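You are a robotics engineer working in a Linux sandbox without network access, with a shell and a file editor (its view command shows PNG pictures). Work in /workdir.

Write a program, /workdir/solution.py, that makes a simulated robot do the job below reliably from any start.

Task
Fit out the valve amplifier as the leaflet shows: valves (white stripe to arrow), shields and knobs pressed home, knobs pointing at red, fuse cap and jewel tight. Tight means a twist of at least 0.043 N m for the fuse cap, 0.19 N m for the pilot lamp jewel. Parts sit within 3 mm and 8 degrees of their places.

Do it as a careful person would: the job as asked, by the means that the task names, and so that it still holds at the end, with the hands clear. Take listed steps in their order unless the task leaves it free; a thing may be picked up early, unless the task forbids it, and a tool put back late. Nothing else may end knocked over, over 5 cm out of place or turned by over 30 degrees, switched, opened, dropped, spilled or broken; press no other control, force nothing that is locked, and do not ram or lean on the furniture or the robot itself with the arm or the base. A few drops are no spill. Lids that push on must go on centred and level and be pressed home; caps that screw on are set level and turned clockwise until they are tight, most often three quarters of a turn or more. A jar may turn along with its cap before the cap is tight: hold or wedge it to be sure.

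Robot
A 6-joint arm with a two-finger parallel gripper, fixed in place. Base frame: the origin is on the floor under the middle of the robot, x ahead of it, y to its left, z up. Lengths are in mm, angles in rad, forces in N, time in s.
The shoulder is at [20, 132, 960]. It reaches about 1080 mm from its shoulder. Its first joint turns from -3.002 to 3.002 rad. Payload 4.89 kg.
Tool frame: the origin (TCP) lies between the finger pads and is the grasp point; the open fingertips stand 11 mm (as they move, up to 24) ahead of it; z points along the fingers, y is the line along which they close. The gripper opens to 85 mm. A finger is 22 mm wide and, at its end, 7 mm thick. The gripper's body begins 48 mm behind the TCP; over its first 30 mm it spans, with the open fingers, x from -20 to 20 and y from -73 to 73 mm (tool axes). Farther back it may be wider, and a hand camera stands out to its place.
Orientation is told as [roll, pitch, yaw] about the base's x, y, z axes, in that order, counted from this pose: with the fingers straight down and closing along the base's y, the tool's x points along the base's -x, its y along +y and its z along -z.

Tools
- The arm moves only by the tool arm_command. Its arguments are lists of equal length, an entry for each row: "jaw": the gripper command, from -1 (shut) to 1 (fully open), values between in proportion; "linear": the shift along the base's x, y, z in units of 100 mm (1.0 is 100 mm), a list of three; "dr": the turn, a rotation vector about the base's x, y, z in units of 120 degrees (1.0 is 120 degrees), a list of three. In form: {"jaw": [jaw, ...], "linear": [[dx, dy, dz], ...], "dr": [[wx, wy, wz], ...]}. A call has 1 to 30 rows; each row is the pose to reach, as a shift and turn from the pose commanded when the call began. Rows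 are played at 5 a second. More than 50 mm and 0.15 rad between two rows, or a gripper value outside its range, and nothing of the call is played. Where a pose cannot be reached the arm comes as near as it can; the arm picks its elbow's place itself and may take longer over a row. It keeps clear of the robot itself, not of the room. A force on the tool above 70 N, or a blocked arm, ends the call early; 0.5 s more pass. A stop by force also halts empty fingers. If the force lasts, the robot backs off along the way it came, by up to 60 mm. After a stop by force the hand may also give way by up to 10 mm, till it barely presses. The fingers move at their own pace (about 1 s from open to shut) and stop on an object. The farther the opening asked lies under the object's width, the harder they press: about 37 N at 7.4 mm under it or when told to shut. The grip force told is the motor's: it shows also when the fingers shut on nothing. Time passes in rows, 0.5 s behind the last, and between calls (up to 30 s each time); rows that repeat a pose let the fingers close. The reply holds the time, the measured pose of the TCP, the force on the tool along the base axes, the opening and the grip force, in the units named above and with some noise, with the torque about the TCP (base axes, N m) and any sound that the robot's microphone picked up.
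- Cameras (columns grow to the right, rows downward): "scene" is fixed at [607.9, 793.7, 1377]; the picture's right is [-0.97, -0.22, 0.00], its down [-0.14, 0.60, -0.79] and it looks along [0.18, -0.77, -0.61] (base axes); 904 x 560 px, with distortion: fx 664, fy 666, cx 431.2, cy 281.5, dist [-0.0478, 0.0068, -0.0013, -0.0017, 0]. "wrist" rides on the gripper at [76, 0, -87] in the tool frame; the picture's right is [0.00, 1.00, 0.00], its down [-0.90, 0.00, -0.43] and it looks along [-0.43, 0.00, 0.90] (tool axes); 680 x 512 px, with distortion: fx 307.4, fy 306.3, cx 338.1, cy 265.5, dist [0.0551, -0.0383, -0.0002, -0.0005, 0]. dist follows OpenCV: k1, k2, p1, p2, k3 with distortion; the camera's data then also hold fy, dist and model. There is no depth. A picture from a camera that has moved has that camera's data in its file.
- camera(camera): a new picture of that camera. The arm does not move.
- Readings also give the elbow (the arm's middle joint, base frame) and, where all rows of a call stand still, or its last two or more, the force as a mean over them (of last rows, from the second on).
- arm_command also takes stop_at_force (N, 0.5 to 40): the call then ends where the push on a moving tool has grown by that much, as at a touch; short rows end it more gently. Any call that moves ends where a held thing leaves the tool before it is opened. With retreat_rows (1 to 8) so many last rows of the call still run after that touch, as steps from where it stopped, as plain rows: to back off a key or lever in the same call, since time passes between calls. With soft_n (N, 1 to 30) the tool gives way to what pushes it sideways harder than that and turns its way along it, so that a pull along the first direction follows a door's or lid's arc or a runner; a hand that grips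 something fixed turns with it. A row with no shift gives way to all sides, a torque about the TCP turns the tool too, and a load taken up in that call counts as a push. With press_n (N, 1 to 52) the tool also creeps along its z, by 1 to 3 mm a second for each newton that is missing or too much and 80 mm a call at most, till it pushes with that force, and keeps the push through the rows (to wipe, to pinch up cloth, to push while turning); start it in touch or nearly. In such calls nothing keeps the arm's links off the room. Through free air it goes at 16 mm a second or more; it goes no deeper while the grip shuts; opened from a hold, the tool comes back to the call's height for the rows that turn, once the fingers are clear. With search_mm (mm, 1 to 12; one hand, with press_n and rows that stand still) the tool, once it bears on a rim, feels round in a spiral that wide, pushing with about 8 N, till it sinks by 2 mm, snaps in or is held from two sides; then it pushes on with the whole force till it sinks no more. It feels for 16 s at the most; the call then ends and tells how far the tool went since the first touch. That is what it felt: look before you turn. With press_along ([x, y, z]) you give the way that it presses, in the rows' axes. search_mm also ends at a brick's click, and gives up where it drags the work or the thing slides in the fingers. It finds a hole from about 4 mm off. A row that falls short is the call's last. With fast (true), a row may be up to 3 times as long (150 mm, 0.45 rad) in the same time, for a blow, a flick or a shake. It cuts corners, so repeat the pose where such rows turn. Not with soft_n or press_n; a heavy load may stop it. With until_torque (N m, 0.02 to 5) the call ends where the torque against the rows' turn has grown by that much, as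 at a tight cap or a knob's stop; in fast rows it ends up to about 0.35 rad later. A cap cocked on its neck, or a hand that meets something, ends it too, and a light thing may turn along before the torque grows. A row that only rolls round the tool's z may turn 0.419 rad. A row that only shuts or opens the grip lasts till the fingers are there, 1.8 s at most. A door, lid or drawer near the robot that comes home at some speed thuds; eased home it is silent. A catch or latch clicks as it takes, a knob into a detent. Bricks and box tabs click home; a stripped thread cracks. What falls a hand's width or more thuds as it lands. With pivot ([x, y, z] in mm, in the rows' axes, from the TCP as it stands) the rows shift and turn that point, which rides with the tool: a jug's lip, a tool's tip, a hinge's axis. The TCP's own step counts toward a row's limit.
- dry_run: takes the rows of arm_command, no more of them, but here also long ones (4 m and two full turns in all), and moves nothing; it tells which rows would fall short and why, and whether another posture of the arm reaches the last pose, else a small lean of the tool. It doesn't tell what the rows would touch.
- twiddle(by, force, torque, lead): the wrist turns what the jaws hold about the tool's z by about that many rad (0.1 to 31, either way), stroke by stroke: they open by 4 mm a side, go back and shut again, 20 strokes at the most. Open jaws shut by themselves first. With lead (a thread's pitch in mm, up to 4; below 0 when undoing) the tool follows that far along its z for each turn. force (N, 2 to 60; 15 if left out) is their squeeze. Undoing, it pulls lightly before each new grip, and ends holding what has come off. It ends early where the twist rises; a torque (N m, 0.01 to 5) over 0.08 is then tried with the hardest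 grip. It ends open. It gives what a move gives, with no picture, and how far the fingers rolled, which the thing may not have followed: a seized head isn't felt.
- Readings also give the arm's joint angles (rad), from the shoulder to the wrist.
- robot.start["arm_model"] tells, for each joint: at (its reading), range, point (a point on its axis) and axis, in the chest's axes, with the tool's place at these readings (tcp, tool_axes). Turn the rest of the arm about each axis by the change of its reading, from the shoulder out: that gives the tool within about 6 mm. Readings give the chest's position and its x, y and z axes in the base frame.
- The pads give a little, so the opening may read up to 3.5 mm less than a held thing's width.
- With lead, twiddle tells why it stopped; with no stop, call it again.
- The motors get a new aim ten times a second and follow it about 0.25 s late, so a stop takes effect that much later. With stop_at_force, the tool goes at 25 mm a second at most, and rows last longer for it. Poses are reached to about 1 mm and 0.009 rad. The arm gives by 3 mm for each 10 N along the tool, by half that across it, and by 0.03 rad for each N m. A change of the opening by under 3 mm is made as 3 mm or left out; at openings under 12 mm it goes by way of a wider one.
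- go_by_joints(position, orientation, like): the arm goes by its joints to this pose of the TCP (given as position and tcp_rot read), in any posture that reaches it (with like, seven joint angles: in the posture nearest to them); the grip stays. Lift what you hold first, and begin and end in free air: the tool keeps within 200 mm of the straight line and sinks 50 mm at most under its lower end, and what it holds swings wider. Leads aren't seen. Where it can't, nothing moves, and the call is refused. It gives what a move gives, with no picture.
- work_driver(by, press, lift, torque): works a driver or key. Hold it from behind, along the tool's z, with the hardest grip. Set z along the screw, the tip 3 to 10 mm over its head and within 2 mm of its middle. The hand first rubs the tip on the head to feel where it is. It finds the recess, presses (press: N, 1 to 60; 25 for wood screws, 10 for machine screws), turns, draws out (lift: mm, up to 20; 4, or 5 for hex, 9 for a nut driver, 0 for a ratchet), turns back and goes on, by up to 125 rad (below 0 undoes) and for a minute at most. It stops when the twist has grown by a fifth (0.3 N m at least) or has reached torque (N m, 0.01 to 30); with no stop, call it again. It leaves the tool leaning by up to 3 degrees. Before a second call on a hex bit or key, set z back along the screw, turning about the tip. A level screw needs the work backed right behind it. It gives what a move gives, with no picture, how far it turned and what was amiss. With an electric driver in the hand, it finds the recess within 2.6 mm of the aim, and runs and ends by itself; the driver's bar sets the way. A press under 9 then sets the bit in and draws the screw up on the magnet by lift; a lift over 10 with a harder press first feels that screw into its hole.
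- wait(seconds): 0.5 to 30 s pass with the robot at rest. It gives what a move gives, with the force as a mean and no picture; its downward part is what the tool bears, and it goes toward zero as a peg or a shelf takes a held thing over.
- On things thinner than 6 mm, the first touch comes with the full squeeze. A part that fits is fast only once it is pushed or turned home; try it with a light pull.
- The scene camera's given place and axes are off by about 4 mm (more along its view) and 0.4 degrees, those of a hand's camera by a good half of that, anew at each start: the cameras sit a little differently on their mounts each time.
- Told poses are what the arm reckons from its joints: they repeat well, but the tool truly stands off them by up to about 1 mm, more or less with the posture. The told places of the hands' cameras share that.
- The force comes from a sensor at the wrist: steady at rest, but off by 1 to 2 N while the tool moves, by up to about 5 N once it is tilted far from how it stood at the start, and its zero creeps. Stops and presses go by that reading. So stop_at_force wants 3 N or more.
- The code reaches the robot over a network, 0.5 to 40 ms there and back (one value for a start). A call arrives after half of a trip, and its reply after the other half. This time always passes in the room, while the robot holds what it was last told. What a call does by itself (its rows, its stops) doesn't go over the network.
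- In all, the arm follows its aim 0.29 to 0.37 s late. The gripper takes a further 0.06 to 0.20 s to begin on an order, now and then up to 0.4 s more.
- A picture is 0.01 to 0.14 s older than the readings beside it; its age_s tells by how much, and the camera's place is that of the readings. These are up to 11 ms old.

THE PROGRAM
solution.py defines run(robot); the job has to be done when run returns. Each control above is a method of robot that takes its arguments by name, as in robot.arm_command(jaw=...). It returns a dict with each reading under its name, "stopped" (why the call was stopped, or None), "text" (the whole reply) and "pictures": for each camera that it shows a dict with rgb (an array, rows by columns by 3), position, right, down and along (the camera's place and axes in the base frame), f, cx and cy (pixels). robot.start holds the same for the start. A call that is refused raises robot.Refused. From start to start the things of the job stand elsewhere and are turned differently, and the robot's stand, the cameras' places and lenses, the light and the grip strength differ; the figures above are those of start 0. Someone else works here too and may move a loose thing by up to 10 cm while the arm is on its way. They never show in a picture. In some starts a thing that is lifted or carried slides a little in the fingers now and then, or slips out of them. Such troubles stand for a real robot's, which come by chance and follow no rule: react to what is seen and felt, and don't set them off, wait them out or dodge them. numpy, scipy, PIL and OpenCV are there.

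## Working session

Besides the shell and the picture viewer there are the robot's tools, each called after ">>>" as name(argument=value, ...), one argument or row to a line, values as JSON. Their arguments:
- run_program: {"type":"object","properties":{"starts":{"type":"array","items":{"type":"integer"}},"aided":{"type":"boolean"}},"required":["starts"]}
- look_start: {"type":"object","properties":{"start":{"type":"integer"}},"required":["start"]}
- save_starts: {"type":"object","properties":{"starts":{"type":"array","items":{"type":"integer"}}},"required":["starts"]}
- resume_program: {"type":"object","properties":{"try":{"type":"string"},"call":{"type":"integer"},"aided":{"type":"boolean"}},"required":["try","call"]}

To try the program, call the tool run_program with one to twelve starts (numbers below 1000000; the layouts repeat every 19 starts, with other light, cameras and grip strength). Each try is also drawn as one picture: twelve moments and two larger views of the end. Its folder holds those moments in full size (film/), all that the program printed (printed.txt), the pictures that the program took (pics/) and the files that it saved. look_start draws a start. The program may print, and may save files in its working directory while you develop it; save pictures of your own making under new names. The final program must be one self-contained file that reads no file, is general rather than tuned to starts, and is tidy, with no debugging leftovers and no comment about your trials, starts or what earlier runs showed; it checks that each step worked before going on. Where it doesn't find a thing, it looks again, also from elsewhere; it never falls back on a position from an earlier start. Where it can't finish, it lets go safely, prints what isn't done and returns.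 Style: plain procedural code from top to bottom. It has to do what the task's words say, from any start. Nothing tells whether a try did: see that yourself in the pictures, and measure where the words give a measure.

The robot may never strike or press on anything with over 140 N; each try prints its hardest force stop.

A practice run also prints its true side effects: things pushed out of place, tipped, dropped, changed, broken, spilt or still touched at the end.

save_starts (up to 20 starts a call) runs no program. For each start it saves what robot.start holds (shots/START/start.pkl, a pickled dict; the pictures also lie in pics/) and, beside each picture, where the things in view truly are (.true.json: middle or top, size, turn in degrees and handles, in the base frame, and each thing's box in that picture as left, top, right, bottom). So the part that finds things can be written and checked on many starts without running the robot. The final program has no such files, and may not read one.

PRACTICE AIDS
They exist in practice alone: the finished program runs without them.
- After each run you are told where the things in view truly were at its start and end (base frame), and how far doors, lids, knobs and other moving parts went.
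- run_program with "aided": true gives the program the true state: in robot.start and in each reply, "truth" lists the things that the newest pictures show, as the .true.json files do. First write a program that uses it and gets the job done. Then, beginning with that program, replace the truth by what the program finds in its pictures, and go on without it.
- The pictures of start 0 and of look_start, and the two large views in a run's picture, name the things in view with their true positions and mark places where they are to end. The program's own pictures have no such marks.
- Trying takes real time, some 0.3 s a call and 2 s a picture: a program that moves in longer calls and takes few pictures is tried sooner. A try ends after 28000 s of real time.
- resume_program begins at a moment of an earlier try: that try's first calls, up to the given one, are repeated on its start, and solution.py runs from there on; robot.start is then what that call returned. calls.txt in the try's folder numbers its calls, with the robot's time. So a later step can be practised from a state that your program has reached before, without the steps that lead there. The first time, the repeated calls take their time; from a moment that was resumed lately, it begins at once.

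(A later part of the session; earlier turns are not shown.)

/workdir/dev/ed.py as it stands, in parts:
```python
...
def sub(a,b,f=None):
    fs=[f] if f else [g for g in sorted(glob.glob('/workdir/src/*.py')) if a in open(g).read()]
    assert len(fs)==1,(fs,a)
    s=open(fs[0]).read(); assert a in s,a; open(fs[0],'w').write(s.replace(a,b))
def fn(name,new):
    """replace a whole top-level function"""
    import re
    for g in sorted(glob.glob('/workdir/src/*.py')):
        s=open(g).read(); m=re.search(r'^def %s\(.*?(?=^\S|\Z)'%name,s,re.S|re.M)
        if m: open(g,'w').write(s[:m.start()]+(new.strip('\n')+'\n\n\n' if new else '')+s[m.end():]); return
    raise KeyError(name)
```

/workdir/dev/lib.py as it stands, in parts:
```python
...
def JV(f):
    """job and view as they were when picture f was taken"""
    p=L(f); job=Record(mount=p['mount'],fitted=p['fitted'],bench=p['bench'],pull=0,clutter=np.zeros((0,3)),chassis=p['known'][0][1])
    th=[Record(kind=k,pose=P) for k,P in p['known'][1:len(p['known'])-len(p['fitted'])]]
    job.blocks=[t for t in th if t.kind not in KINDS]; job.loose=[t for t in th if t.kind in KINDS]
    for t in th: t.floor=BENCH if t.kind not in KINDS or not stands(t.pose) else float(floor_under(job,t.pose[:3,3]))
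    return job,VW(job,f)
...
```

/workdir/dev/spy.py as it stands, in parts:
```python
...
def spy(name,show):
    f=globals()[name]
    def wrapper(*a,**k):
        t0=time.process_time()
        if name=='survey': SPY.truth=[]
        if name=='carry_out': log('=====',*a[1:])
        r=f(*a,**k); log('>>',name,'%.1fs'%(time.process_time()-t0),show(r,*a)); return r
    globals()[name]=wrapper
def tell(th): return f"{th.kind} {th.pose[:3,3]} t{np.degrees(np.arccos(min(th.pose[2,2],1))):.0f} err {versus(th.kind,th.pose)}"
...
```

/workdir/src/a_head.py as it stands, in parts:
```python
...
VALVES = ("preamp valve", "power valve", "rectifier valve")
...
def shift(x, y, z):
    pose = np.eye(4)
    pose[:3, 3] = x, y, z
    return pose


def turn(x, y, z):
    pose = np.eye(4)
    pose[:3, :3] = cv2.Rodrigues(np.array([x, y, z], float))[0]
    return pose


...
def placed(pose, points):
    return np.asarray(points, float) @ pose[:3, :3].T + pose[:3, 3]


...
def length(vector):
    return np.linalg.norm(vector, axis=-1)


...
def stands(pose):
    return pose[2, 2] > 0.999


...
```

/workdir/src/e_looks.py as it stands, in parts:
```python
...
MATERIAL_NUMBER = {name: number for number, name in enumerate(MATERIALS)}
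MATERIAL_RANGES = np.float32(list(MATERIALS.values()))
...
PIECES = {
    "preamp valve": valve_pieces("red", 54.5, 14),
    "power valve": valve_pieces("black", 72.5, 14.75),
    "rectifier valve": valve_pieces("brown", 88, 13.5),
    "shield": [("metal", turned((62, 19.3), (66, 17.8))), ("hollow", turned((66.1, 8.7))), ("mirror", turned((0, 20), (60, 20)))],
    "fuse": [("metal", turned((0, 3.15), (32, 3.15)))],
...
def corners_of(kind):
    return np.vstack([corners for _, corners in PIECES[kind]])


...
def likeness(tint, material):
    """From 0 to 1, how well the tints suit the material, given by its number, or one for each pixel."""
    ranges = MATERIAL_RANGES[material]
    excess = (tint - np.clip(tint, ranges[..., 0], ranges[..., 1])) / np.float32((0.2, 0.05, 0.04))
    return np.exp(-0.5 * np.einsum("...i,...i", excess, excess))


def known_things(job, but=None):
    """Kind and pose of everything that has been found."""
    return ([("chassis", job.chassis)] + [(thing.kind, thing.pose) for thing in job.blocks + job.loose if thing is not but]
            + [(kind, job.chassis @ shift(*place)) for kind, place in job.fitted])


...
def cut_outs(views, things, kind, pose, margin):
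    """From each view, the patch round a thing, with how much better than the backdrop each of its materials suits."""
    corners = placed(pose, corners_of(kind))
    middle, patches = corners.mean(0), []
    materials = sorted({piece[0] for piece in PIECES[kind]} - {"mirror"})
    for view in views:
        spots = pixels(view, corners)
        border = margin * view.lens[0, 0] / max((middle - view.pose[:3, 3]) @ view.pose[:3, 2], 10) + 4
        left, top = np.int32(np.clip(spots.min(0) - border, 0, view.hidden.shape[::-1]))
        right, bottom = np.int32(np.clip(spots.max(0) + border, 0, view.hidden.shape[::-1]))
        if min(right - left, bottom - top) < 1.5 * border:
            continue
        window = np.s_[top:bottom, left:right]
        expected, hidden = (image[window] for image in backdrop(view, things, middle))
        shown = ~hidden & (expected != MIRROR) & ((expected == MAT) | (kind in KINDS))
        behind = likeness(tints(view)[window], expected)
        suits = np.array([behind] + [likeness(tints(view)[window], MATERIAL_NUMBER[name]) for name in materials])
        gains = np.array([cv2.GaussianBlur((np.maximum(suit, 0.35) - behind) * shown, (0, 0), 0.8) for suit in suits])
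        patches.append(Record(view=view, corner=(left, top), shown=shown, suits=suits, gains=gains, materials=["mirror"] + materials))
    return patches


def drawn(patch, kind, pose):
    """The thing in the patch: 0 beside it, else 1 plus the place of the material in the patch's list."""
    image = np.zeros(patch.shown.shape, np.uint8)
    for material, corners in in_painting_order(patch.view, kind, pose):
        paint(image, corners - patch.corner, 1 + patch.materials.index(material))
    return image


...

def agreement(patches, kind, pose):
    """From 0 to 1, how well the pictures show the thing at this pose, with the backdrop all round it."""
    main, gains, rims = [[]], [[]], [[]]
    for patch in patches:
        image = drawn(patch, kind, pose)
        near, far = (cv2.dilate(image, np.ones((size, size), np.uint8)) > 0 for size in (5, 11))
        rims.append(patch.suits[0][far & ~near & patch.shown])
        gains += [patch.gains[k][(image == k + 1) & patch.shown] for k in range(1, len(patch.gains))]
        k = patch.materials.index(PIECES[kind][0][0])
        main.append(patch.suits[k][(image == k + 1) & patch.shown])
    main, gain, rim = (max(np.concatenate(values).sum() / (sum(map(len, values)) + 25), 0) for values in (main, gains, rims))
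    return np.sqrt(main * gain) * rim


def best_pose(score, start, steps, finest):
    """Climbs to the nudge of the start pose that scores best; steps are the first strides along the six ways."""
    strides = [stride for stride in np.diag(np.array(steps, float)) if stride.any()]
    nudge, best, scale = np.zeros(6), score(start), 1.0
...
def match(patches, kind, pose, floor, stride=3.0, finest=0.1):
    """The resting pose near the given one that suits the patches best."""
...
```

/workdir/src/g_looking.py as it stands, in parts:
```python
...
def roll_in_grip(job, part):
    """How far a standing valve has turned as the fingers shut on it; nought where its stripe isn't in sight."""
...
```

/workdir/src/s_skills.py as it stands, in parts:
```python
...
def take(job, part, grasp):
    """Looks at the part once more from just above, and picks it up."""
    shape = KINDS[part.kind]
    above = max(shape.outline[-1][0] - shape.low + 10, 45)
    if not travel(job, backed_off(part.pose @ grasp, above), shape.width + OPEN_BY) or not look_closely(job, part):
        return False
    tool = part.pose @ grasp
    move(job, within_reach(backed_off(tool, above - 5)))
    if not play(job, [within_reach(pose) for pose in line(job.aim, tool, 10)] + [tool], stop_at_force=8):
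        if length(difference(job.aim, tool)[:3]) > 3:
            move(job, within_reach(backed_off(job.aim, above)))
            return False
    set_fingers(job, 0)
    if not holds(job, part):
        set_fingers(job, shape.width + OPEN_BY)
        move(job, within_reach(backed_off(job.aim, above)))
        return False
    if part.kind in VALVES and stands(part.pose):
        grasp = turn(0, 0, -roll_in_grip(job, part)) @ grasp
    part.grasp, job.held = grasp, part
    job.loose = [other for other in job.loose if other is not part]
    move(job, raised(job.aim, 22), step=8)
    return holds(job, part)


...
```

```bash
cd /workdir; cat dev/spy.py dev/lib.py dev/truthlib.py dev/build.sh dev/ed.py dev/lg.sh; cat dev/t11.py dev/t6.py; ls runs/011_start7 | head -80
```

```text
# ======== dev logging only
import pickle, time, inspect, traceback
np.set_printoptions(suppress=True,precision=1,linewidth=250)
LOG=open('log.txt','w'); SPY=Record(n=0,truth=[],off=np.zeros(3),notes=[])
def log(*a): print(*a,file=LOG,flush=True)
def note(*a): log('NOTE',*a); SPY.notes.append(' '.join(map(str,a)))
def who(k=2): return '<'.join([f.function for f in inspect.stack(0)[2:8] if f.function not in ('wrapper','<listcomp>')][:k])
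def brief(t): return f"{t['name']} {t['centre']} y{t['yaw']} t{t.get('tilt')}"
def versus(kind,P):
    c=placed(P,(0,2.7*(kind=='knob'),(KINDS[kind].outline[-1][0]-PINS*(kind in VALVES))/2)) if kind in KINDS else P[:3,3]-(0,0,9)
    T=[t for t in SPY.truth if TRUE_KIND.get(t['name'],t['name'])==kind]
    if not T: return None
    t=min(T,key=lambda t:length(c-t['centre']))
    return np.r_[t['centre']+SPY.off-c,np.degrees(wrapped(np.radians(t['yaw'])-heading(P[:,0])))*(kind in KEYED and P[2,2]>.99),t.get('tilt',0)-np.degrees(np.arccos(min(P[2,2],1)))]
def take_picture(job, camera="wrist"):
    r=job.robot.camera(camera=camera); tag={'look_from':'survey','look_closely':'close','fit':'held','roll_in_grip':'grip'}.get(who(1),camera)
    pic=dict(r['pictures'][camera]); pic['tool']=measured(job); pic['truth']=r.get('truth'); pic['opening']=job.reply['opening']
    pic['held']=(job.held.kind,job.held.grasp) if job.held else None; pic['mount']=job.mount; pic['known']=known_things(job); pic['fitted']=list(job.fitted); pic['bench']=job.bench
    pic['rgb']=cv2.imencode('.png',pic['rgb'])[1]
    pickle.dump(pic,open(f's{SPY.n:03d}{tag}.pkl','wb')); log('PIC',SPY.n,tag); SPY.n+=1
    SPY.truth=(SPY.truth if tag=='survey' else [])+(r.get('truth') or [])
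    if job.held:
        e=versus(job.held.kind,measured(job)@inverse(job.held.grasp)); log('INHAND',e)
        if e is not None and (length(e[:3])>3 or abs(e[3])>4 or abs(e[4])>3): note('inhand',job.held.kind,e,job.reply['t'])
    return view_of(job,r['pictures'][camera],camera)
_play=play
def play(job,poses,widths=None,**o):
    ok=_play(job,poses,widths,**o); r=job.reply
    skip=('t:','position','tcp_rot','force:','torque:','opening','gripper_force','joint','elbow','chest','mean force')
    e=difference(poses[-1],measured(job)); txt=' | '.join(l[:110] for l in r['text'].split('\n') if not l.startswith(skip))
    log(r['t'],who(),len(poses),{k:v for k,v in o.items() if k!='press_along'} or '',r['position'],'e',np.round(e[:3],1).tolist(),round(float(length(e[3:])),3),'F',r['force'],'Tz',r['torque'][2],'op',r['opening'],txt)
    if (not ok and not o) or any(w in txt for w in ('thud','crack','left the tool')): note(r['t'],who(),txt[:120])
    return ok
def spy(name,show):
    f=globals()[name]
    def wrapper(*a,**k):
        t0=time.process_time()
        if name=='survey': SPY.truth=[]
        if name=='carry_out': log('=====',*a[1:])
        r=f(*a,**k); log('>>',name,'%.1fs'%(time.process_time()-t0),show(r,*a)); return r
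    globals()[name]=wrapper
def tell(th): return f"{th.kind} {th.pose[:3,3]} t{np.degrees(np.arccos(min(th.pose[2,2],1))):.0f} err {versus(th.kind,th.pose)}"
def show_survey(r,job):
    T=[t for t in SPY.truth if t['name']=='amplifier chassis']
    if T: SPY.off=job.chassis[:3,3]-true_pose(T[-1])[:3,3]
    miss=[k for k in PIECES if missing(job,k)]
    if job.surveys or miss: note('survey',job.reply['t'],miss or '')
    for th in job.blocks+job.loose:
        e=versus(th.kind,th.pose)
        if e is not None and (length(e[:3])>5 or abs(e[4])>6): note('misplaced',tell(th))
    return f"{r} {job.chassis[:3,3]} off {SPY.off} mount {job.mount*[1,1,1,1e3,1e3,1e3]} clutter {len(job.clutter)}"+''.join(f"\n    {tell(th)} {getattr(th,'trust',0):.2f}" for th in job.blocks+job.loose)
spy('survey',show_survey)
spy('locate_chassis',lambda r,*a:r)
spy('look_closely',lambda r,job,p:(r or note('gone',p.kind,versus(p.kind,p.pose),job.reply['t']),tell(p)))
spy('find_stripe',lambda r,job,p:(r or note('nostripe',job.reply['t']),tell(p)))
spy('roll_in_grip',lambda r,job,p:(round(float(np.degrees(r)),1),tell(p)))
spy('pull_needed',lambda r,job:r and note('pull',r))
spy('set_aside',lambda r,job,p:note('aside',p.kind[:3],'DOUBT' if job.in_doubt else ''))
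spy('fit',lambda r,job,p,plan:(r or note('FAILED',p.kind,job.reply['t']),'cost %.1f tilt %.0f'%(plan.cost,np.degrees(np.arccos(-plan.grasp[2,2])))))
spy('carry_out',lambda r,*a:r)
_run=run
def run(robot):
    try: _run(robot)
    except Exception: traceback.print_exc(file=LOG); print(traceback.format_exc()[-600:])
    print('; '.join(SPY.notes)[:900],'| cpu %.0f'%time.process_time())
import glob,json,pickle,sys,time
sys.path.insert(0,'/workdir/dev')
from mont import mont
for _f in sorted(glob.glob('/workdir/src/[a-y]_*.py'))+['/workdir/dev/truthlib.py']: exec(compile(open(_f).read(),_f,'exec'))
np.set_printoptions(suppress=True,precision=2,linewidth=200)
def shot_truth(s):
    T=json.load(open(f'/workdir/shots/{s%19}/pics/000_scene.true.json')); return T['things'] if isinstance(T,dict) else T
def L(f): return pickle.load(open(f,'rb'))
def LP(f):
    p=L(f)
    if p['rgb'].ndim<3: p['rgb']=cv2.imdecode(p['rgb'],1)
    return p
def VW(job,f):
    p=LP(f); T=p['tool']
    job.reply=dict(position=T[:3,3],tcp_rot=Rotation.from_matrix((T@FINGERS_DOWN)[:3,:3]).as_euler('xyz'),opening=p['opening'])
    v=view_of(job,p,'scene' if 'scene' in f else 'wrist'); v.truth=p['truth']; v.tool=T; v.held=p['held']; v.file=f
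    return v
RUNS={int(d.split('start')[1]):d for d in sorted(glob.glob('/workdir/runs/009_*')+glob.glob('/workdir/runs/010_*')+glob.glob('/workdir/runs/011_*'))}
def overlay(v,kind,P,size=300,gamma=0.75,lines=True):
    pcs=in_painting_order(v,kind,P); a=np.vstack([p for _,p in pcs]); c=(a.min(0)+a.max(0))/2; k=size/(np.ptp(a,axis=0).max()*1.25+6)
    M=np.array([[k,0,size/2-k*c[0]],[0,k,size/2-k*c[1]]])
    im=np.uint8(255*(np.clip(cv2.warpAffine(v.rgb[...,::-1].copy(),M,(size,size),flags=cv2.INTER_CUBIC),0,255)/255)**gamma)
    for m,p in pcs if lines else []: cv2.polylines(im,[cv2.convexHull(np.int32(((p-c)*k+size/2)*16))],True,(0,255,255),1,cv2.LINE_AA,4)
    return im
DBG=[]
def JOB(s):
    job=Record(fitted=[],rivals=[]); job.chassis,job.mount=L(RUNS[s]+'/cal.pkl'); job.bench=bench_frame(job)
    th=[Record(kind=k,pose=P,floor=f) for k,P,f in L(RUNS[s]+'/found.pkl')]; job.blocks=th[:2]; job.loose=th[2:]
    job.off=job.chassis[:3,3]-true_pose(shot_truth(s)[0])[:3,3]
    return job
import os
def JV(f):
    """job and view as they were when picture f was taken"""
    p=L(f); job=Record(mount=p['mount'],fitted=p['fitted'],bench=p['bench'],pull=0,clutter=np.zeros((0,3)),chassis=p['known'][0][1])
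    th=[Record(kind=k,pose=P) for k,P in p['known'][1:len(p['known'])-len(p['fitted'])]]
    job.blocks=[t for t in th if t.kind not in KINDS]; job.loose=[t for t in th if t.kind in KINDS]
    for t in th: t.floor=BENCH if t.kind not in KINDS or not stands(t.pose) else float(floor_under(job,t.pose[:3,3]))
    return job,VW(job,f)
def surveys(d):
    """(job, six views) for each survey of a run"""
    fs=sorted(glob.glob(d+'/s[0-9]*.pkl')); i=0
    while i<len(fs):
        if 'survey' in fs[i]:
            n=11 if 'scene' in fs[i-1] or 'wrist' in fs[i-1] else 9
            if i+n>=len(fs): break
            job,_=JV(fs[i+n]); job.blocks=[]; job.loose=[]; job.mat=np.zeros(BENCH_SHEET.shape[:2],bool)
            yield job,[VW(job,f) for f in fs[i:i+n]]; i+=n
        else: i+=1
TRUE_KIND={'mains fuse':'fuse','preamp valve':'preamp valve','power valve':'power valve','rectifier valve':'rectifier valve','valve shield':'shield','fuse cap':'fuse cap','pilot lamp jewel':'jewel','pointer knob':'knob'}
def true_pose(t):
    k=TRUE_KIND.get(t['name']); c=np.array(t['centre'],float); yaw=np.radians(t.get('yaw',0))
    if t['name']=='amplifier chassis': return shift(c[0],c[1],DECK)@turn(0,0,yaw)
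    if t['name']=='valve block': return shift(c[0],c[1],BLOCK_TOP)@turn(0,0,yaw)
    if t['name']=='fuse block': return shift(c[0],c[1],BENCH+16)@turn(0,0,yaw)
    if k is None: return None
    top=KINDS[k].outline[-1][0]; mid=(top-PINS*(k in VALVES))/2
    return shift(*c)@turn(0,0,yaw)@turn(np.radians(t.get('tilt',0))*(t.get('tilt',0)>8),0,0)@shift(0,-2.7*(k=='knob'),-mid)
def true_world(job,T):
    job.loose=[]; job.block=job.fuse_block=None; job.clutter=np.zeros((0,3))
    for t in T:
        P=true_pose(t)
        if t['name']=='amplifier chassis': job.chassis=P
        elif t['name']=='valve block': job.block=P
        elif t['name']=='fuse block': job.fuse_block=P
        elif P is not None: job.loose.append(Record(kind=TRUE_KIND[t['name']],pose=P))
    job.loose=[p for p in job.loose if not any(k==p.kind and length(placed(job.chassis,pl)-p.pose[:3,3])<8 for k,pl in job.fitted)]
    if job.block is None:
        V=sorted([p.pose[:3,3] for p in job.loose if p.kind in VALVES and abs(p.pose[2,3]-760)<2 and p.pose[2,2]>.99 and p.kind=='power valve'],key=lambda v:v[1])
        if V: job.block=shift(V[0][0],V[0][1]+60,BLOCK_TOP)@turn(0,0,-np.pi/2)
cd /workdir
if [ "$1" = final ]; then cat src/[a-y]_*.py > solution.py; else cat src/[a-y]_*.py dev/truthlib.py dev/spy.py $1 > solution.py; fi
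python -m py_compile solution.py; rm -rf __pycache__; wc -l solution.py
import glob
def sub(a,b,f=None):
    fs=[f] if f else [g for g in sorted(glob.glob('/workdir/src/*.py')) if a in open(g).read()]
    assert len(fs)==1,(fs,a)
    s=open(fs[0]).read(); assert a in s,a; open(fs[0],'w').write(s.replace(a,b))
def fn(name,new):
    """replace a whole top-level function"""
    import re
    for g in sorted(glob.glob('/workdir/src/*.py')):
        s=open(g).read(); m=re.search(r'^def %s\(.*?(?=^\S|\Z)'%name,s,re.S|re.M)
        if m: open(g,'w').write(s[:m.start()]+(new.strip('\n')+'\n\n\n' if new else '')+s[m.end():]); return
    raise KeyError(name)
# usage: lg.sh dir from-pattern n
sed 's/the force on the tool changed by as much a/FORCE/; s/stopped in row/st/; s/mean force/mF/; s/, /,/g' $1/log.txt | awk -v p="$2" -v n="$3" '!f&&$0~p{f=1} f&&c++<n' | cut -c1-${4:-200}
from lib import *
from collections import defaultdict
D=defaultdict(list); ims=[]; lab=[]
for s in RUNS:
    job=JOB(s); V=[VW(job,f) for f in sorted(glob.glob(RUNS[s]+'/s*survey.pkl'))][:6]
    for f in sorted(glob.glob(RUNS[s]+'/s*close.pkl')):
        v=VW(job,f); t=min((t for t in v.truth if t['name'] in TRUE_KIND),key=lambda t:length((t['centre']-v.tool[:3,3])[:2])); k=TRUE_KIND[t['name']]; Q=true_pose(t)
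        if k=='fuse':
            D[k].append(np.r_[(job.blocks[1].pose[:3,3]-Q[:3,3]-job.off)[:2],0,0,0,0,0,0]); continue
        p=min((p for p in job.loose if p.kind==k),key=lambda p:length(p.pose[:3,3]-Q[:3,3])); th=known_things(job,p)
        pa=cut_outs([v],th,k,p.pose,10); P=match(pa,k,p.pose,p.floor,1.5,0.08); ag=agreement(pa,k,P)
        if length(p.pose[:3,3]-Q[:3,3])>10: print('moved',s,k,ag); continue
        R=v.tool[:3,:3]
        D[k].append(np.r_[((P-Q)[:3,3]-job.off)@R[:,:2],(P-p.pose)[:3,3]@R[:,:2],((p.pose-Q)[:3,3]-job.off)@R[:,:2],ag,np.degrees(difference(Q,P)[5])*(k=='knob')])
        job.loose=[o for o in job.loose if o is not p]
        if k in VALVES:
            Pt=shift(*P[:3,3])@turn(0,0,heading(Q[:,0])); h=VW(job,f.replace('s%03d'%int(f[-12:-9]),'s%03d'%(int(f[-12:-9])+1)).replace('close','held'))
            th_=min((t for t in h.truth if t['name']==k),key=lambda t:length(t['centre']-h.tool[:3,3])); Ph=h.tool@inverse(h.held[1]); Ph=Ph@turn(0,0,np.radians(th_['yaw'])-heading(Ph[:,0]))
            o=[]
            for vs,PP in ((V,shift(*p.pose[:3,3])@turn(0,0,heading(Q[:,0]))),([v],Pt),([h],Ph)):
                DBG.clear(); sg,w=stripe_signs(vs,th,PP); i=np.argmax(sg); sec=np.roll(sg,-i)[8:-8].max()
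                o.append('%4d s%.2f/%.2f w%.1f'%((i*2+180)%360-180,sg[i],sec,w[0]))
                li,we=max(DBG,key=lambda d:d[1][0]); im=np.roll(li,50,1)[::-1,:100]; ims.append(cv2.resize(np.uint8(np.clip((im-np.median(im))*150+90,0,255)),(300,48))); lab.append(s)
            print(s,k[:3],' | '.join(o))
for k in D:
    a=np.array(D[k]); print(k,len(a),'mean',a.mean(0),'sd',a.std(0),'minag',a[:,6].min().round(2))
print(np.array(D['knob'])[:,7].round(1))
mont(ims,6,'../v/a.png',labels=lab)
from lib import *
for s in map(int,sys.argv[1:]):
    job=Record(fitted=[],blocks=[],loose=[],rivals=[]); job.chassis,job.mount=L(RUNS[s]+'/cal.pkl'); job.bench=bench_frame(job)
    off=job.chassis[:3,3]-true_pose(shot_truth(s)[0])[:3,3]
    V=[VW(job,f) for f in sorted(glob.glob(RUNS[s]+'/s*survey.pkl'))][:6]; T=sum([v.truth for v in V],[])
    t0=time.time(); out=[]; job.mat=np.zeros(BENCH_SHEET.shape[:2],bool); map_bench(job,V); find_things(job,V)
    for th in job.rivals:
        kind,P,a=th.kind,th.pose,th.trust; nm=kind[:3]+kind[-1]
        if not any(th is o for o in job.blocks+job.loose): out+=['!%s %.2f'%(nm,a)]*int(a>.35); continue
        c=placed(P,(0,2.7*(kind=='knob'),(KINDS[kind].outline[-1][0]-PINS*(kind in VALVES))/2)) if kind in KINDS else P[:3,3]
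        t=min((t for t in T if TRUE_KIND.get(t['name'],t['name'])==kind),key=lambda t:length(c-t['centre'])); e=(c-off-t['centre'])[:2]
        if a<.5 or length(e)>2 or P[2,2]<.999: out.append(nm+' %.2f'%a+('[%.1f,%.1f]'%tuple(e) if length(e)>2 else '')+(' y%.0f'%np.degrees(wrapped(heading(P[:,0])-np.radians(t['yaw']))) if kind=='knob' else '')+(' t%d/%d'%(np.degrees(np.arccos(P[2,2])),t['tilt']) if P[2,2]<.999 or t['tilt']>3 else ''))
    print(s,'%.0fs'%(time.time()-t0),[k for k in PIECES if missing(job,k) and k!='fuse'],' | '.join(out),flush=True)
    pickle.dump([(t.kind,t.pose,t.floor) for t in job.blocks+job.loose],open(RUNS[s]+'/found.pkl','wb'))
calls.txt
film
film.png
log.txt
pics
printed.txt
s000scene.pkl
s001survey.pkl
s002survey.pkl
s003survey.pkl
s004survey.pkl
s005survey.pkl
s006survey.pkl
s007survey.pkl
s008survey.pkl
s009survey.pkl
s010survey.pkl
s011survey.pkl
s012close.pkl
s013survey.pkl
s014survey.pkl
s015survey.pkl
s016survey.pkl
s017survey.pkl
s018survey.pkl
s019survey.pkl
s020survey.pkl
s021survey.pkl
s022close.pkl
s023close.pkl
s024close.pkl
s025close.pkl
s026close.pkl
s027close.pkl
s028close.pkl
s029close.pkl
s030grip.pkl
s031held.pkl
s032close.pkl
s033close.pkl
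s034close.pkl
s035close.pkl
s036close.pkl
s037close.pkl
s038close.pkl
s039close.pkl
s040close.pkl
s041close.pkl
s042close.pkl
s043close.pkl
s044close.pkl
s045close.pkl
s046close.pkl
s047close.pkl
s048close.pkl
s049close.pkl
s050close.pkl
s051close.pkl
solution.py
```

View /workdir/start0/pics/000_scene.png

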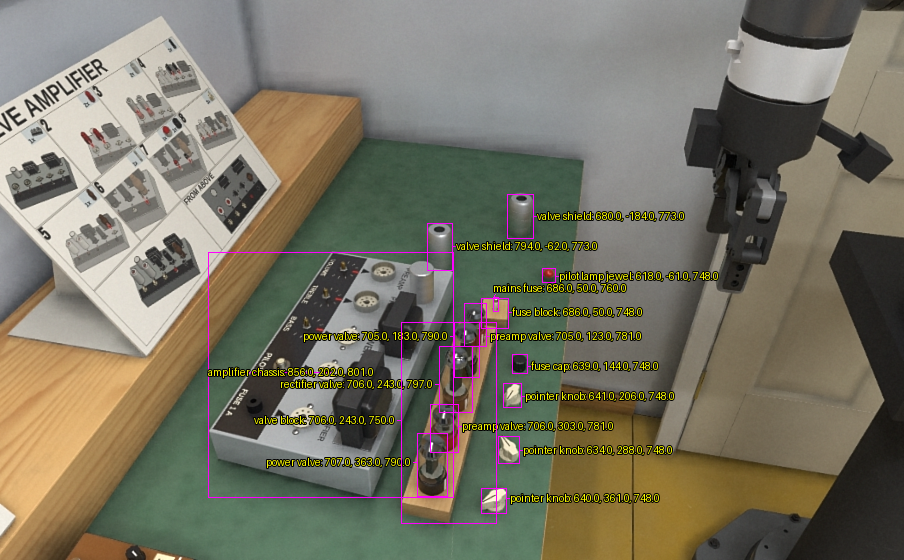

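```bash
cd /workdir/dev; cat t14.py t15.py t16.py mont.py; ls ../runs/010_start1 | head -30; ls ../runs/009_start0 | head -30; du -sh ../runs; df -h /workdir | tail -1
```

```text
from lib import *
for s,kind,n in ((6,'power valve',5),(12,'rectifier valve',6),(12,'preamp valve',1),(3,'preamp valve',1),(11,'preamp valve',1)):
    job=JOB(s); job.clutter=np.zeros((0,3)); job.pull=0; job.fitted=list(STEPS[:n]); p=[p for p in job.loose if p.kind==kind and not stands(p.pose)][0]
    job.loose=[o for o in job.loose if o is p or o.kind not in [k for k,_ in job.fitted]]
    pl=plan_grasp(job,p,resting_places(job,p),False)
    print(s,p.kind,p.pose[:3,2],pl and (round(pl.cost,1),np.degrees(np.arccos(-pl.grasp[2,2])).round(),'toolz',(p.pose@pl.grasp)[:3,2],'gap',clearance(obstacles(job,p),p.pose@pl.grasp,KINDS[p.kind].width+14).round(1),pl.goal[:3,3],(pl.goal@pl.grasp)[:3,2]))
from lib import *
s,kind,n=6,'power valve',5
job=JOB(s); job.clutter=np.zeros((0,3)); job.pull=0; job.fitted=list(STEPS[:n]); p=[p for p in job.loose if p.kind==kind and not stands(p.pose)][0]
job.loose=[o for o in job.loose if o is p or o.kind not in [k for k,_ in job.fitted]]
Q=inverse(job.chassis)@p.pose; print(placed(Q,[(0,0,0),(0,0,44),(0,0,72)]), [(o.kind,placed(inverse(job.chassis),o.pose[:3,3])) for o in job.loose+job.blocks if 'valve' in o.kind])
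for name,pts in (('all',obstacles(job,p)),('chassis',placed(job.chassis,chassis_points())),('block',placed(job.blocks[0].pose,box_points(-150,150,-26,26,-20,0)))):
  for ob in (14,8):
    o=[]
    for tilt in np.radians([35,45,55,65,75,85]):
        G=[p.pose@grasp_pose(kind,a,t,False) for a in GRASP_TURNS for t in (tilt,-tilt)]
        o.append([round(max(float(clearance(pts,g,29.5+ob)) for g in G if abs(g[2,1])<lim)) for lim in (.05,.2,.36,.52)])
    print(name,ob,o)
from lib import *
ims=[]
for d in ('011_start7','011_start11'):
    job,V=list(zip(range(2),surveys('../runs/'+d)))[1][1]
    t=[t for v in V for t in v.truth if t['name']=='rectifier valve'][0]
    ims+=[overlay(v,t['name'],true_pose(t),220) for v in V]
for f in sorted(glob.glob('../runs/011_start11/s*close.pkl'))[2:11]:
    job,v=JV(f); p=min(job.loose,key=lambda p:length((p.pose-v.tool)[:2,3])); ims.append(overlay(v,p.kind,p.pose,220))
mont(ims,9,'../v/a.png')
import sys,cv2,numpy as np,pickle
def load(f):
    if f.endswith('.pkl'): return pickle.load(open(f,'rb'))['rgb'][:,:,::-1].copy()
    return cv2.imread(f)
def mont(ims,cols,out,scale=1.0,labels=None):
    ims=[cv2.resize(i,None,fx=scale,fy=scale,interpolation=cv2.INTER_CUBIC if scale>1 else cv2.INTER_AREA) for i in ims]
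    h=max(i.shape[0] for i in ims); w=max(i.shape[1] for i in ims)
    rows=(len(ims)+cols-1)//cols
    M=np.zeros((rows*h,cols*w,3),np.uint8)
    for k,i in enumerate(ims):
        if i.ndim==2: i=cv2.cvtColor(i,cv2.COLOR_GRAY2BGR)
        i=np.ascontiguousarray(i)
        if labels: cv2.putText(i,str(labels[k]),(4,16),0,0.5,(0,255,255),1)
        M[k//cols*h:k//cols*h+i.shape[0],k%cols*w:k%cols*w+i.shape[1]]=i
    cv2.imwrite(out,M)
if __name__=='__main__':
    out,cols,scale=sys.argv[1],int(sys.argv[2]),float(sys.argv[3])
    fs=sys.argv[4:]
    mont([load(f) for f in fs],cols,out,scale,[f.split('/')[-1] for f in fs])
cal.pkl
calls.txt
film
film.png
found.pkl
log.txt
pics
printed.txt
s000scene.pkl
s001survey.pkl
s002survey.pkl
s003survey.pkl
s004survey.pkl
s005survey.pkl
s006survey.pkl
s007survey.pkl
s008survey.pkl
s009survey.pkl
s010survey.pkl
s011survey.pkl
s012close.pkl
s013held.pkl
s014close.pkl
s015held.pkl
s016close.pkl
s017held.pkl
s018close.pkl
s019held.pkl
s020close.pkl
s021held.pkl
cal.pkl
calls.txt
film
film.png
found.pkl
log.txt
pics
printed.txt
s000scene.pkl
s001survey.pkl
s002survey.pkl
s003survey.pkl
s004survey.pkl
s005survey.pkl
s006survey.pkl
s007survey.pkl
s008survey.pkl
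s009survey.pkl
s010survey.pkl
s011survey.pkl
s012close.pkl
s013held.pkl
s014close.pkl
s015held.pkl
s016close.pkl
s017held.pkl
s018close.pkl
s019held.pkl
s020close.pkl
s021held.pkl
1.3G	../runs
/dev/vda        252G  2.8G   79G   4% /
```

```bash
cd /workdir; sh dev/lg.sh runs/011_start7 'survey' 1 >/dev/null; grep -n -A18 '>> survey' runs/011_start7/log.txt | cut -c1-130 | head -44; grep -n 'pull_chassis' runs/011_start7/log.txt runs/011_start11/log.txt runs/011_start10/log.txt | cut -c1-220
```

```text
26:>> survey 22.0s True [917.  266.6 795. ] off [-1.   2.6  0. ] mount [ 0.4 -3.  -3.1  0.8 -0.8  0.2] clutter 703
27-    valve block [761.2 272.3 760. ] t0 err [-0.1  0.4 -1.   0.   0. ] 0.58
28-    fuse block [695.3 183.7 756. ] t0 err [-0.2 -0.1  1.  -0.   0. ] 0.89
29-    shield [758.1  53.  740. ] t0 err [-0.1 -0.4  0.   0.   0. ] 0.85
30-    shield [914.  -29.5 740. ] t0 err [-0.  -0.9  0.   0.   0. ] 0.82
31-    power valve [669.3 446.8 756.1] t91 err [ 1.2  1.5 -0.5  0.  -0.1] 0.71
32-    power valve [761.7 212.6 760. ] t0 err [-0.6 -0.   0.5 -1.2  0. ] 0.64
33-    preamp valve [761.3 333.1 760.1] t2 err [-0.6 -0.   0.4 -1.  -1.5] 0.59
34-    preamp valve [761.9 152.3 760. ] t0 err [-0.8  0.1  0.5 -1.6 -0.4] 0.56
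35-    rectifier valve [761.2 271.5 760. ] t0 err [-0.1  1.1 -0.2  2.2  0. ] 0.42
36-    knob [677.3 323.2 740. ] t0 err [-0.3 -0.3  0.  -0.6  0. ] 0.94
37-    knob [671.  380.1 740. ] t0 err [ 0.5  0.8  0.  -1.3 -0. ] 0.93
38-    knob [767.8 469.  740. ] t0 err [ 0.2  0.5  0.  -2.3  0. ] 0.89
39-    jewel [706.2 -33.7 740. ] t0 err [-1.2 -0.6 -0.5  0.   0. ] 0.86
40-    fuse cap [709.5 121.4 740. ] t0 err [-0.5  0.2  0.  -0.   0. ] 0.74
41-    fuse [695.3 183.7 744. ] t0 err [-0.2 -0.1  0.  -0.   0. ] 0.00
42-NOTE pull 48
43->> pull_needed 1.6s None
44-71.2 travel<take 28  [758.3, 53.3, 837.4] e [0.2, 0.3, -0.9] 0.007 F [0.4, 0.5, -0.2] Tz 0.03 op 54.2 
--
85:>> survey 17.4s True [866.9 259.6 795. ] off [-1.1  2.6  0. ] mount [ 0.4 -3.  -3.1  0.8 -0.8  0.2] clutter 591
86-    valve block [743.9 270.9 760. ] t0 err [ 1.   0.7 -1.   0.   0. ] 0.57
87-    fuse block [695.2 183.7 756. ] t0 err [-0.3 -0.1  1.  -0.   0. ] 0.89
88-    shield [913.4 -29.4 740. ] t0 err [ 0.5 -1.   0.   0.   0. ] 0.83
89-    shield [ 679.6 -121.5  740. ] t0 err [-0.7  0.1  0.   0.   0. ] 0.83
90-    power valve [669.6 447.  756.1] t91 err [ 1.3  1.2 -0.5  0.  -0.1] 0.74
91-    preamp valve [753.8 151.4 760. ] t0 err [-0.9  0.2  0.5 -2.7  0. ] 0.45
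92-    power valve [750.1 211.5 760. ] t0 err [-1.2  0.1  0.5  0.8  0. ] 0.44
93-    preamp valve [744.2 330.8 760. ] t0 err [-0.3  0.8  0.5  0.9  0. ] 0.36
94-    knob [677.3 322.9 740. ] t0 err [-0.4  0.   0.  -0.6  0. ] 0.94
95-    knob [671.  379.7 740. ] t0 err [ 0.4  1.1  0.  -1.3 -0. ] 0.94
96-    knob [767.8 469.4 740. ] t0 err [ 0.1  0.1  0.  -2.3  0. ] 0.84
97-    jewel [705.8 -33.7 740. ] t0 err [-0.9 -0.7 -0.5  0.   0. ] 0.84
98-    fuse cap [710.3 121.4 740. ] t0 err [-1.4  0.2  0.  -0.   0. ] 0.73
99-    fuse [695.2 183.7 744. ] t0 err [-0.3 -0.1  0.  -0.   0. ] 0.00
100->> pull_needed 0.3s 0
101-===== preamp valve (-145, 0, 4)
102-166.2 travel<find_stripe 12  [717.7, 316.8, 880.3] e [0.2, -0.3, 0.3] 0.006 F [0.7, 0.8, 0.1] Tz 0.05 op 70.4 
103-PIC 22 close
runs/011_start7/log.txt:58:95.2 travel<pull_chassis 23  [849.9, 251.0, 883.4] e [-0.2, 0.2, -0.6] 0.007 F [-0.3, 0.5, -0.3] Tz 0.03 op 70.1 
runs/011_start7/log.txt:59:98.5 move<pull_chassis 8 {'stop_at_force': 8} [849.8, 250.6, 823.7] e [-0.3, -0.2, -0.3] 0.007 F [-0.1, 0.0, 0.0] Tz 0.05 op 70.1 
runs/011_start7/log.txt:60:100.9 set_fingers<pull_chassis 1  [851.7, 250.6, 824.2] e [1.6, -0.2, 0.2] 0.008 F [2.3, -0.7, 1.1] Tz 0.07 op 48.0 
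runs/011_start7/log.txt:61:105.8 move<pull_chassis 21  [800.9, 245.1, 825.3] e [8.5, -0.7, 1.3] 0.024 F [34.2, 2.2, -0.1] Tz -0.6 op 48.0 
runs/011_start7/log.txt:62:107.3 move<pull_chassis 4  [800.9, 245.1, 825.3] e [0.0, 0.0, 0.0] 0.022 F [9.0, 1.5, 2.7] Tz -0.66 op 48.0 
runs/011_start7/log.txt:63:109.0 set_fingers<pull_chassis 1  [801.0, 245.1, 825.3] e [0.1, 0.0, 0.0] 0.022 F [0.2, 0.6, -0.3] Tz 0.01 op 70.7 
runs/011_start7/log.txt:64:110.7 move<pull_chassis 5  [799.2, 245.6, 884.2] e [-1.8, 0.5, -1.1] 0.025 F [-0.1, 0.0, -0.9] Tz 0.02 op 70.7 
runs/011_start11/log.txt:74:116.1 travel<pull_chassis 22  [862.8, 335.4, 884.2] e [-0.1, 0.4, 0.2] 0.008 F [-0.6, 0.1, 0.3] Tz 0.02 op 70.4 
runs/011_start11/log.txt:75:119.4 move<pull_chassis 8 {'stop_at_force': 8} [862.7, 335.3, 824.2] e [-0.2, 0.3, 0.2] 0.007 F [-0.4, -0.1, 0.4] Tz 0.03 op 70.4 
runs/011_start11/log.txt:76:121.5 set_fingers<pull_chassis 1  [863.1, 335.2, 824.3] e [0.2, 0.2, 0.3] 0.005 F [-0.8, -1.1, 2.9] Tz 0.34 op 48.0 
runs/011_start11/log.txt:77:133.1 move<pull_chassis 48  [735.7, 340.9, 826.5] e [10.5, -2.7, 2.5] 0.027 F [29.3, -5.2, 0.7] Tz -0.43 op 48.0 
runs/011_start11/log.txt:78:134.8 move<pull_chassis 5  [735.7, 340.9, 826.5] e [0.0, 0.0, 0.0] 0.025 F [-1.4, -0.6, -1.8] Tz -0.64 op 48.0 
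runs/011_start11/log.txt:79:136.1 set_fingers<pull_chassis 1  [735.8, 340.8, 826.5] e [0.1, -0.1, 0.0] 0.02 F [-0.4, 0.1, 0.5] Tz 0.03 op 70.8 
runs/011_start11/log.txt:80:137.7 move<pull_chassis 5  [735.7, 340.9, 886.9] e [-0.1, 0.1, 0.4] 0.002 F [-0.3, 0.3, 0.2] Tz 0.0 op 70.8 
runs/011_start10/log.txt:86:140.1 travel<pull_chassis 22  [917.1, 138.6, 884.1] e [0.2, -0.1, 0.1] 0.002 F [0.2, 0.5, 0.4] Tz 0.01 op 70.3 
runs/011_start10/log.txt:87:143.3 move<pull_chassis 8 {'stop_at_force': 8} [917.1, 138.2, 824.3] e [0.2, -0.5, 0.3] 0.002 F [0.5, 0.7, 1.2] Tz 0.0 op 70.3 
runs/011_start10/log.txt:88:145.4 set_fingers<pull_chassis 1  [917.9, 138.3, 824.4] e [1.0, -0.4, 0.4] 0.007 F [5.7, 1.3, 0.6] Tz 0.0 op 47.9 
runs/011_start10/log.txt:89:152.9 move<pull_chassis 31  [837.3, 137.3, 825.9] e [8.4, -2.1, 1.9] 0.015 F [34.9, -0.2, -0.1] Tz -0.29 op 47.9 
runs/011_start10/log.txt:90:154.4 move<pull_chassis 4  [837.5, 137.3, 826.1] e [0.2, 0.0, 0.2] 0.01 F [6.0, 2.0, 2.0] Tz -0.34 op 47.9 
runs/011_start10/log.txt:91:156.5 set_fingers<pull_chassis 1  [837.4, 137.3, 826.1] e [0.1, 0.0, 0.2] 0.011 F [0.6, 0.3, 1.0] Tz 0.01 op 69.5 
runs/011_start10/log.txt:92:158.2 move<pull_chassis 5  [836.6, 137.1, 885.9] e [-0.8, -0.2, -0.2] 0.013 F [0.5, 0.5, 0.3] Tz 0.0 op 69.9 
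```

```bash
cd /workdir/dev; export OMP_NUM_THREADS=1; python - <<'E'
from ed import *
fn('roll_in_grip','')
sub('''    if part.kind in VALVES and stands(part.pose):
        grasp = turn(0, 0, -roll_in_grip(job, part)) @ grasp
''','')
sub('''spy('roll_in_grip',lambda r,job,p:(round(float(np.degrees(r)),1),tell(p)))
''','','spy.py')
E
python t16.py
```

```text
(no output)
```

View /workdir/v/a.png

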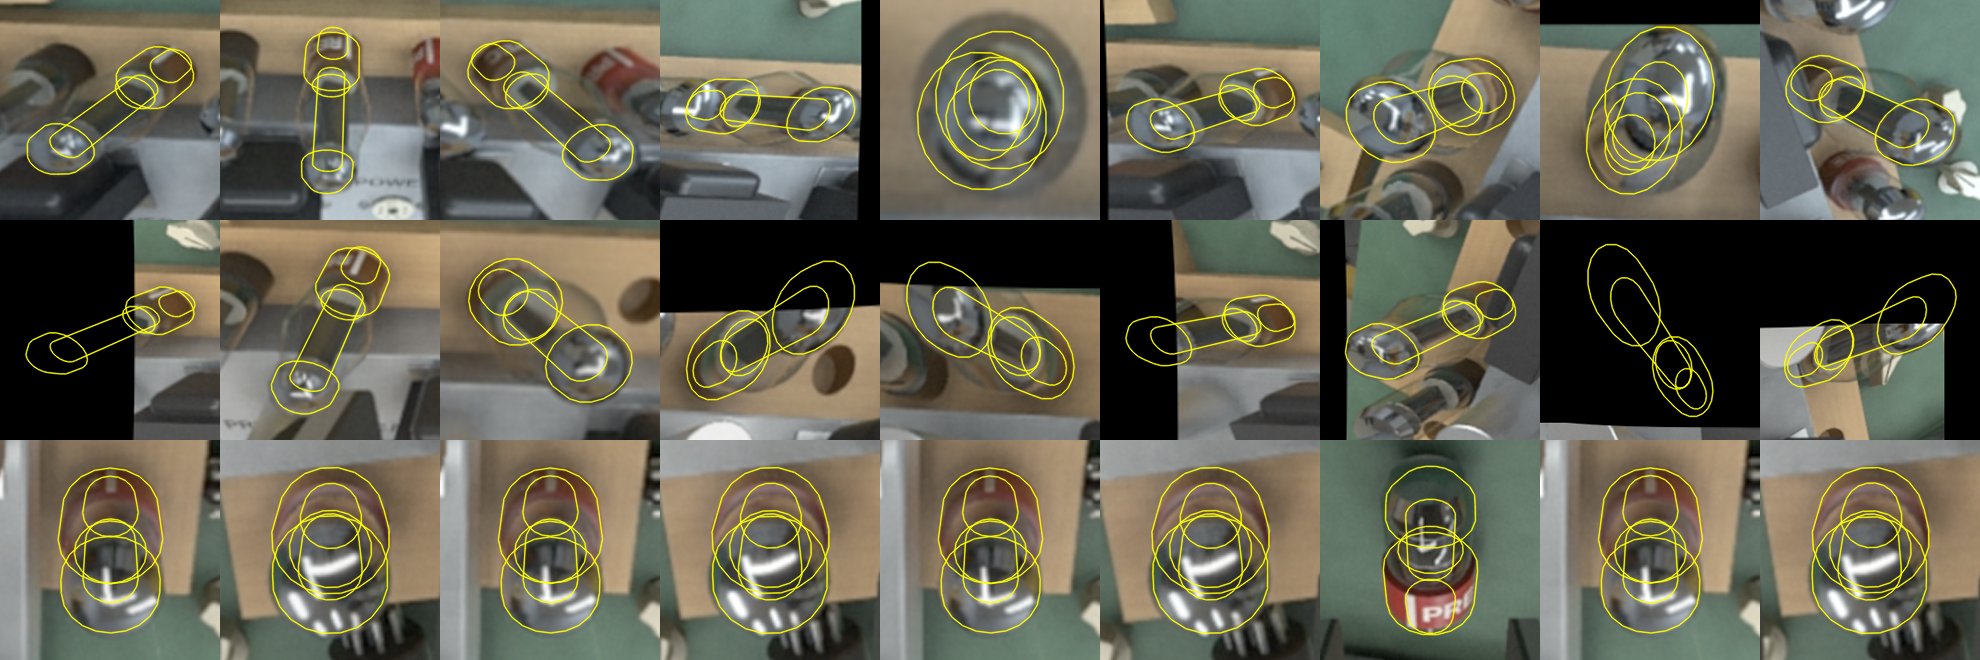

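```bash
cd /workdir/dev; export OMP_NUM_THREADS=1; python - <<'E'
from ed import *
sub('''        patches.append(Record(view=view, corner=(left, top), shown=shown, suits=suits, gains=gains, materials=["mirror"] + materials))''',
'''        patches.append(Record(view=view, corner=(left, top), shown=shown, expected=expected, suits=suits, gains=gains,
                              materials=["mirror"] + materials))''')
fn('agreement','''
def agreement(patches, kind, pose):
    """From 0 to 1 each, how well the pictures show the thing's main colour, its body, and the backdrop all round it."""
    sums = np.zeros((3, 2))
    for patch in patches:
        image = drawn(patch, kind, pose)
        near, far = (cv2.dilate(image, np.ones((size, size), np.uint8)) > 0 for size in (5, 11))
        rim = patch.suits[0][far & ~near & patch.shown]
        sums[2] += rim.sum(), rim.size
        for k, material in list(enumerate(patch.materials))[1:]:
            area = (image == k + 1) & patch.shown
            telling = 1 - likeness(MATERIAL_RANGES[MATERIAL_NUMBER[material]].mean(-1), patch.expected[area])
            sums[1] += patch.gains[k][area] @ telling, telling.sum()
            if material == PIECES[kind][0][0]:
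                sums[0] += patch.suits[k][area].sum(), area.sum()
    return np.maximum(sums[:, 0], 0) / (sums[:, 1] + 25)
''')
E
cat > t17.py <<'E'
from lib import *
from collections import defaultdict
D=defaultdict(list); N=defaultdict(list); rng=np.random.default_rng(0)
for d in sorted(glob.glob('../runs/'+sys.argv[1]+'_*')):
    for f in sorted(glob.glob(d+'/s*close.pkl'))[:26]:
        job,v=JV(f)
        cand=job.loose+[b for b in job.blocks if b.kind=='fuse block']
        cand=[p for p in cand if p.kind!='fuse']
        tip=placed(v.tool,(0,0,40))
        p=min(cand,key=lambda p:length(placed(p.pose,corners_of(p.kind).mean(0))[:2]-tip[:2]))
        th=[k for k in known_things(job,p) if k[0]!='fuse']
        P=match(cut_outs([v],th,p.kind,p.pose,12),p.kind,p.pose,p.floor,1.5,0.08)
        a=agreement(cut_outs([v],th,p.kind,P,12),p.kind,P); D[p.kind].append(a)
        if a[1]*a[2]<.35: print(f,p.kind,a,length((P-p.pose)[:3,3]).round(1))
        for _ in range(2):
            an=rng.uniform(0,6.3); r=rng.uniform(20,45); Q=shift(r*np.cos(an),r*np.sin(an),0)@p.pose
            Q2=match(cut_outs([v],th,p.kind,Q,12),p.kind,Q,p.floor,1.5,0.08)
            if length((Q2-Q)[:3,3])<9: N[p.kind].append(agreement(cut_outs([v],th,p.kind,Q2,12),p.kind,Q2))
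for k in D:
    a=np.array(D[k]); n=np.array(N[k]+[np.zeros(3)]); print(k,len(a),'med',np.median(a,0),'min',a.min(0),(a[:,1]*a[:,2]).min().round(2),'| neg',len(n),n.max(0),np.sort(n[:,1]*n[:,2])[-3:])
E
python t17.py 011
```

```text
../runs/011_start2/s042close.pkl fuse cap [0.01 0.   0.96] 6.0
shield 12 med [0.9  0.74 0.98] min [0.86 0.66 0.93] 0.65 | neg 2 [0.37 0.   0.66] [0. 0.]
rectifier valve 13 med [0.67 0.81 0.84] min [0.4  0.68 0.69] 0.54 | neg 1 [0. 0. 0.] [0.]
fuse cap 8 med [0.91 0.75 0.96] min [0.01 0.   0.96] 0.0 | neg 7 [0.   0.   0.96] [0. 0. 0.]
preamp valve 74 med [0.53 0.68 0.77] min [0.06 0.52 0.61] 0.38 | neg 5 [0.   0.   0.95] [0. 0. 0.]
power valve 39 med [0.77 0.72 0.88] min [0.6  0.52 0.65] 0.47 | neg 2 [0.8  0.39 0.7 ] [0.   0.27]
fuse block 5 med [0.93 0.93 0.97] min [0.91 0.92 0.93] 0.86 | neg 1 [0. 0. 0.] [0.]
jewel 5 med [0.94 0.93 0.96] min [0.84 0.88 0.96] 0.84 | neg 7 [0.   0.05 0.96] [0.   0.   0.05]
knob 16 med [0.96 0.93 0.96] min [0.89 0.88 0.96] 0.85 | neg 5 [0.   0.   0.97] [0. 0. 0.]
```

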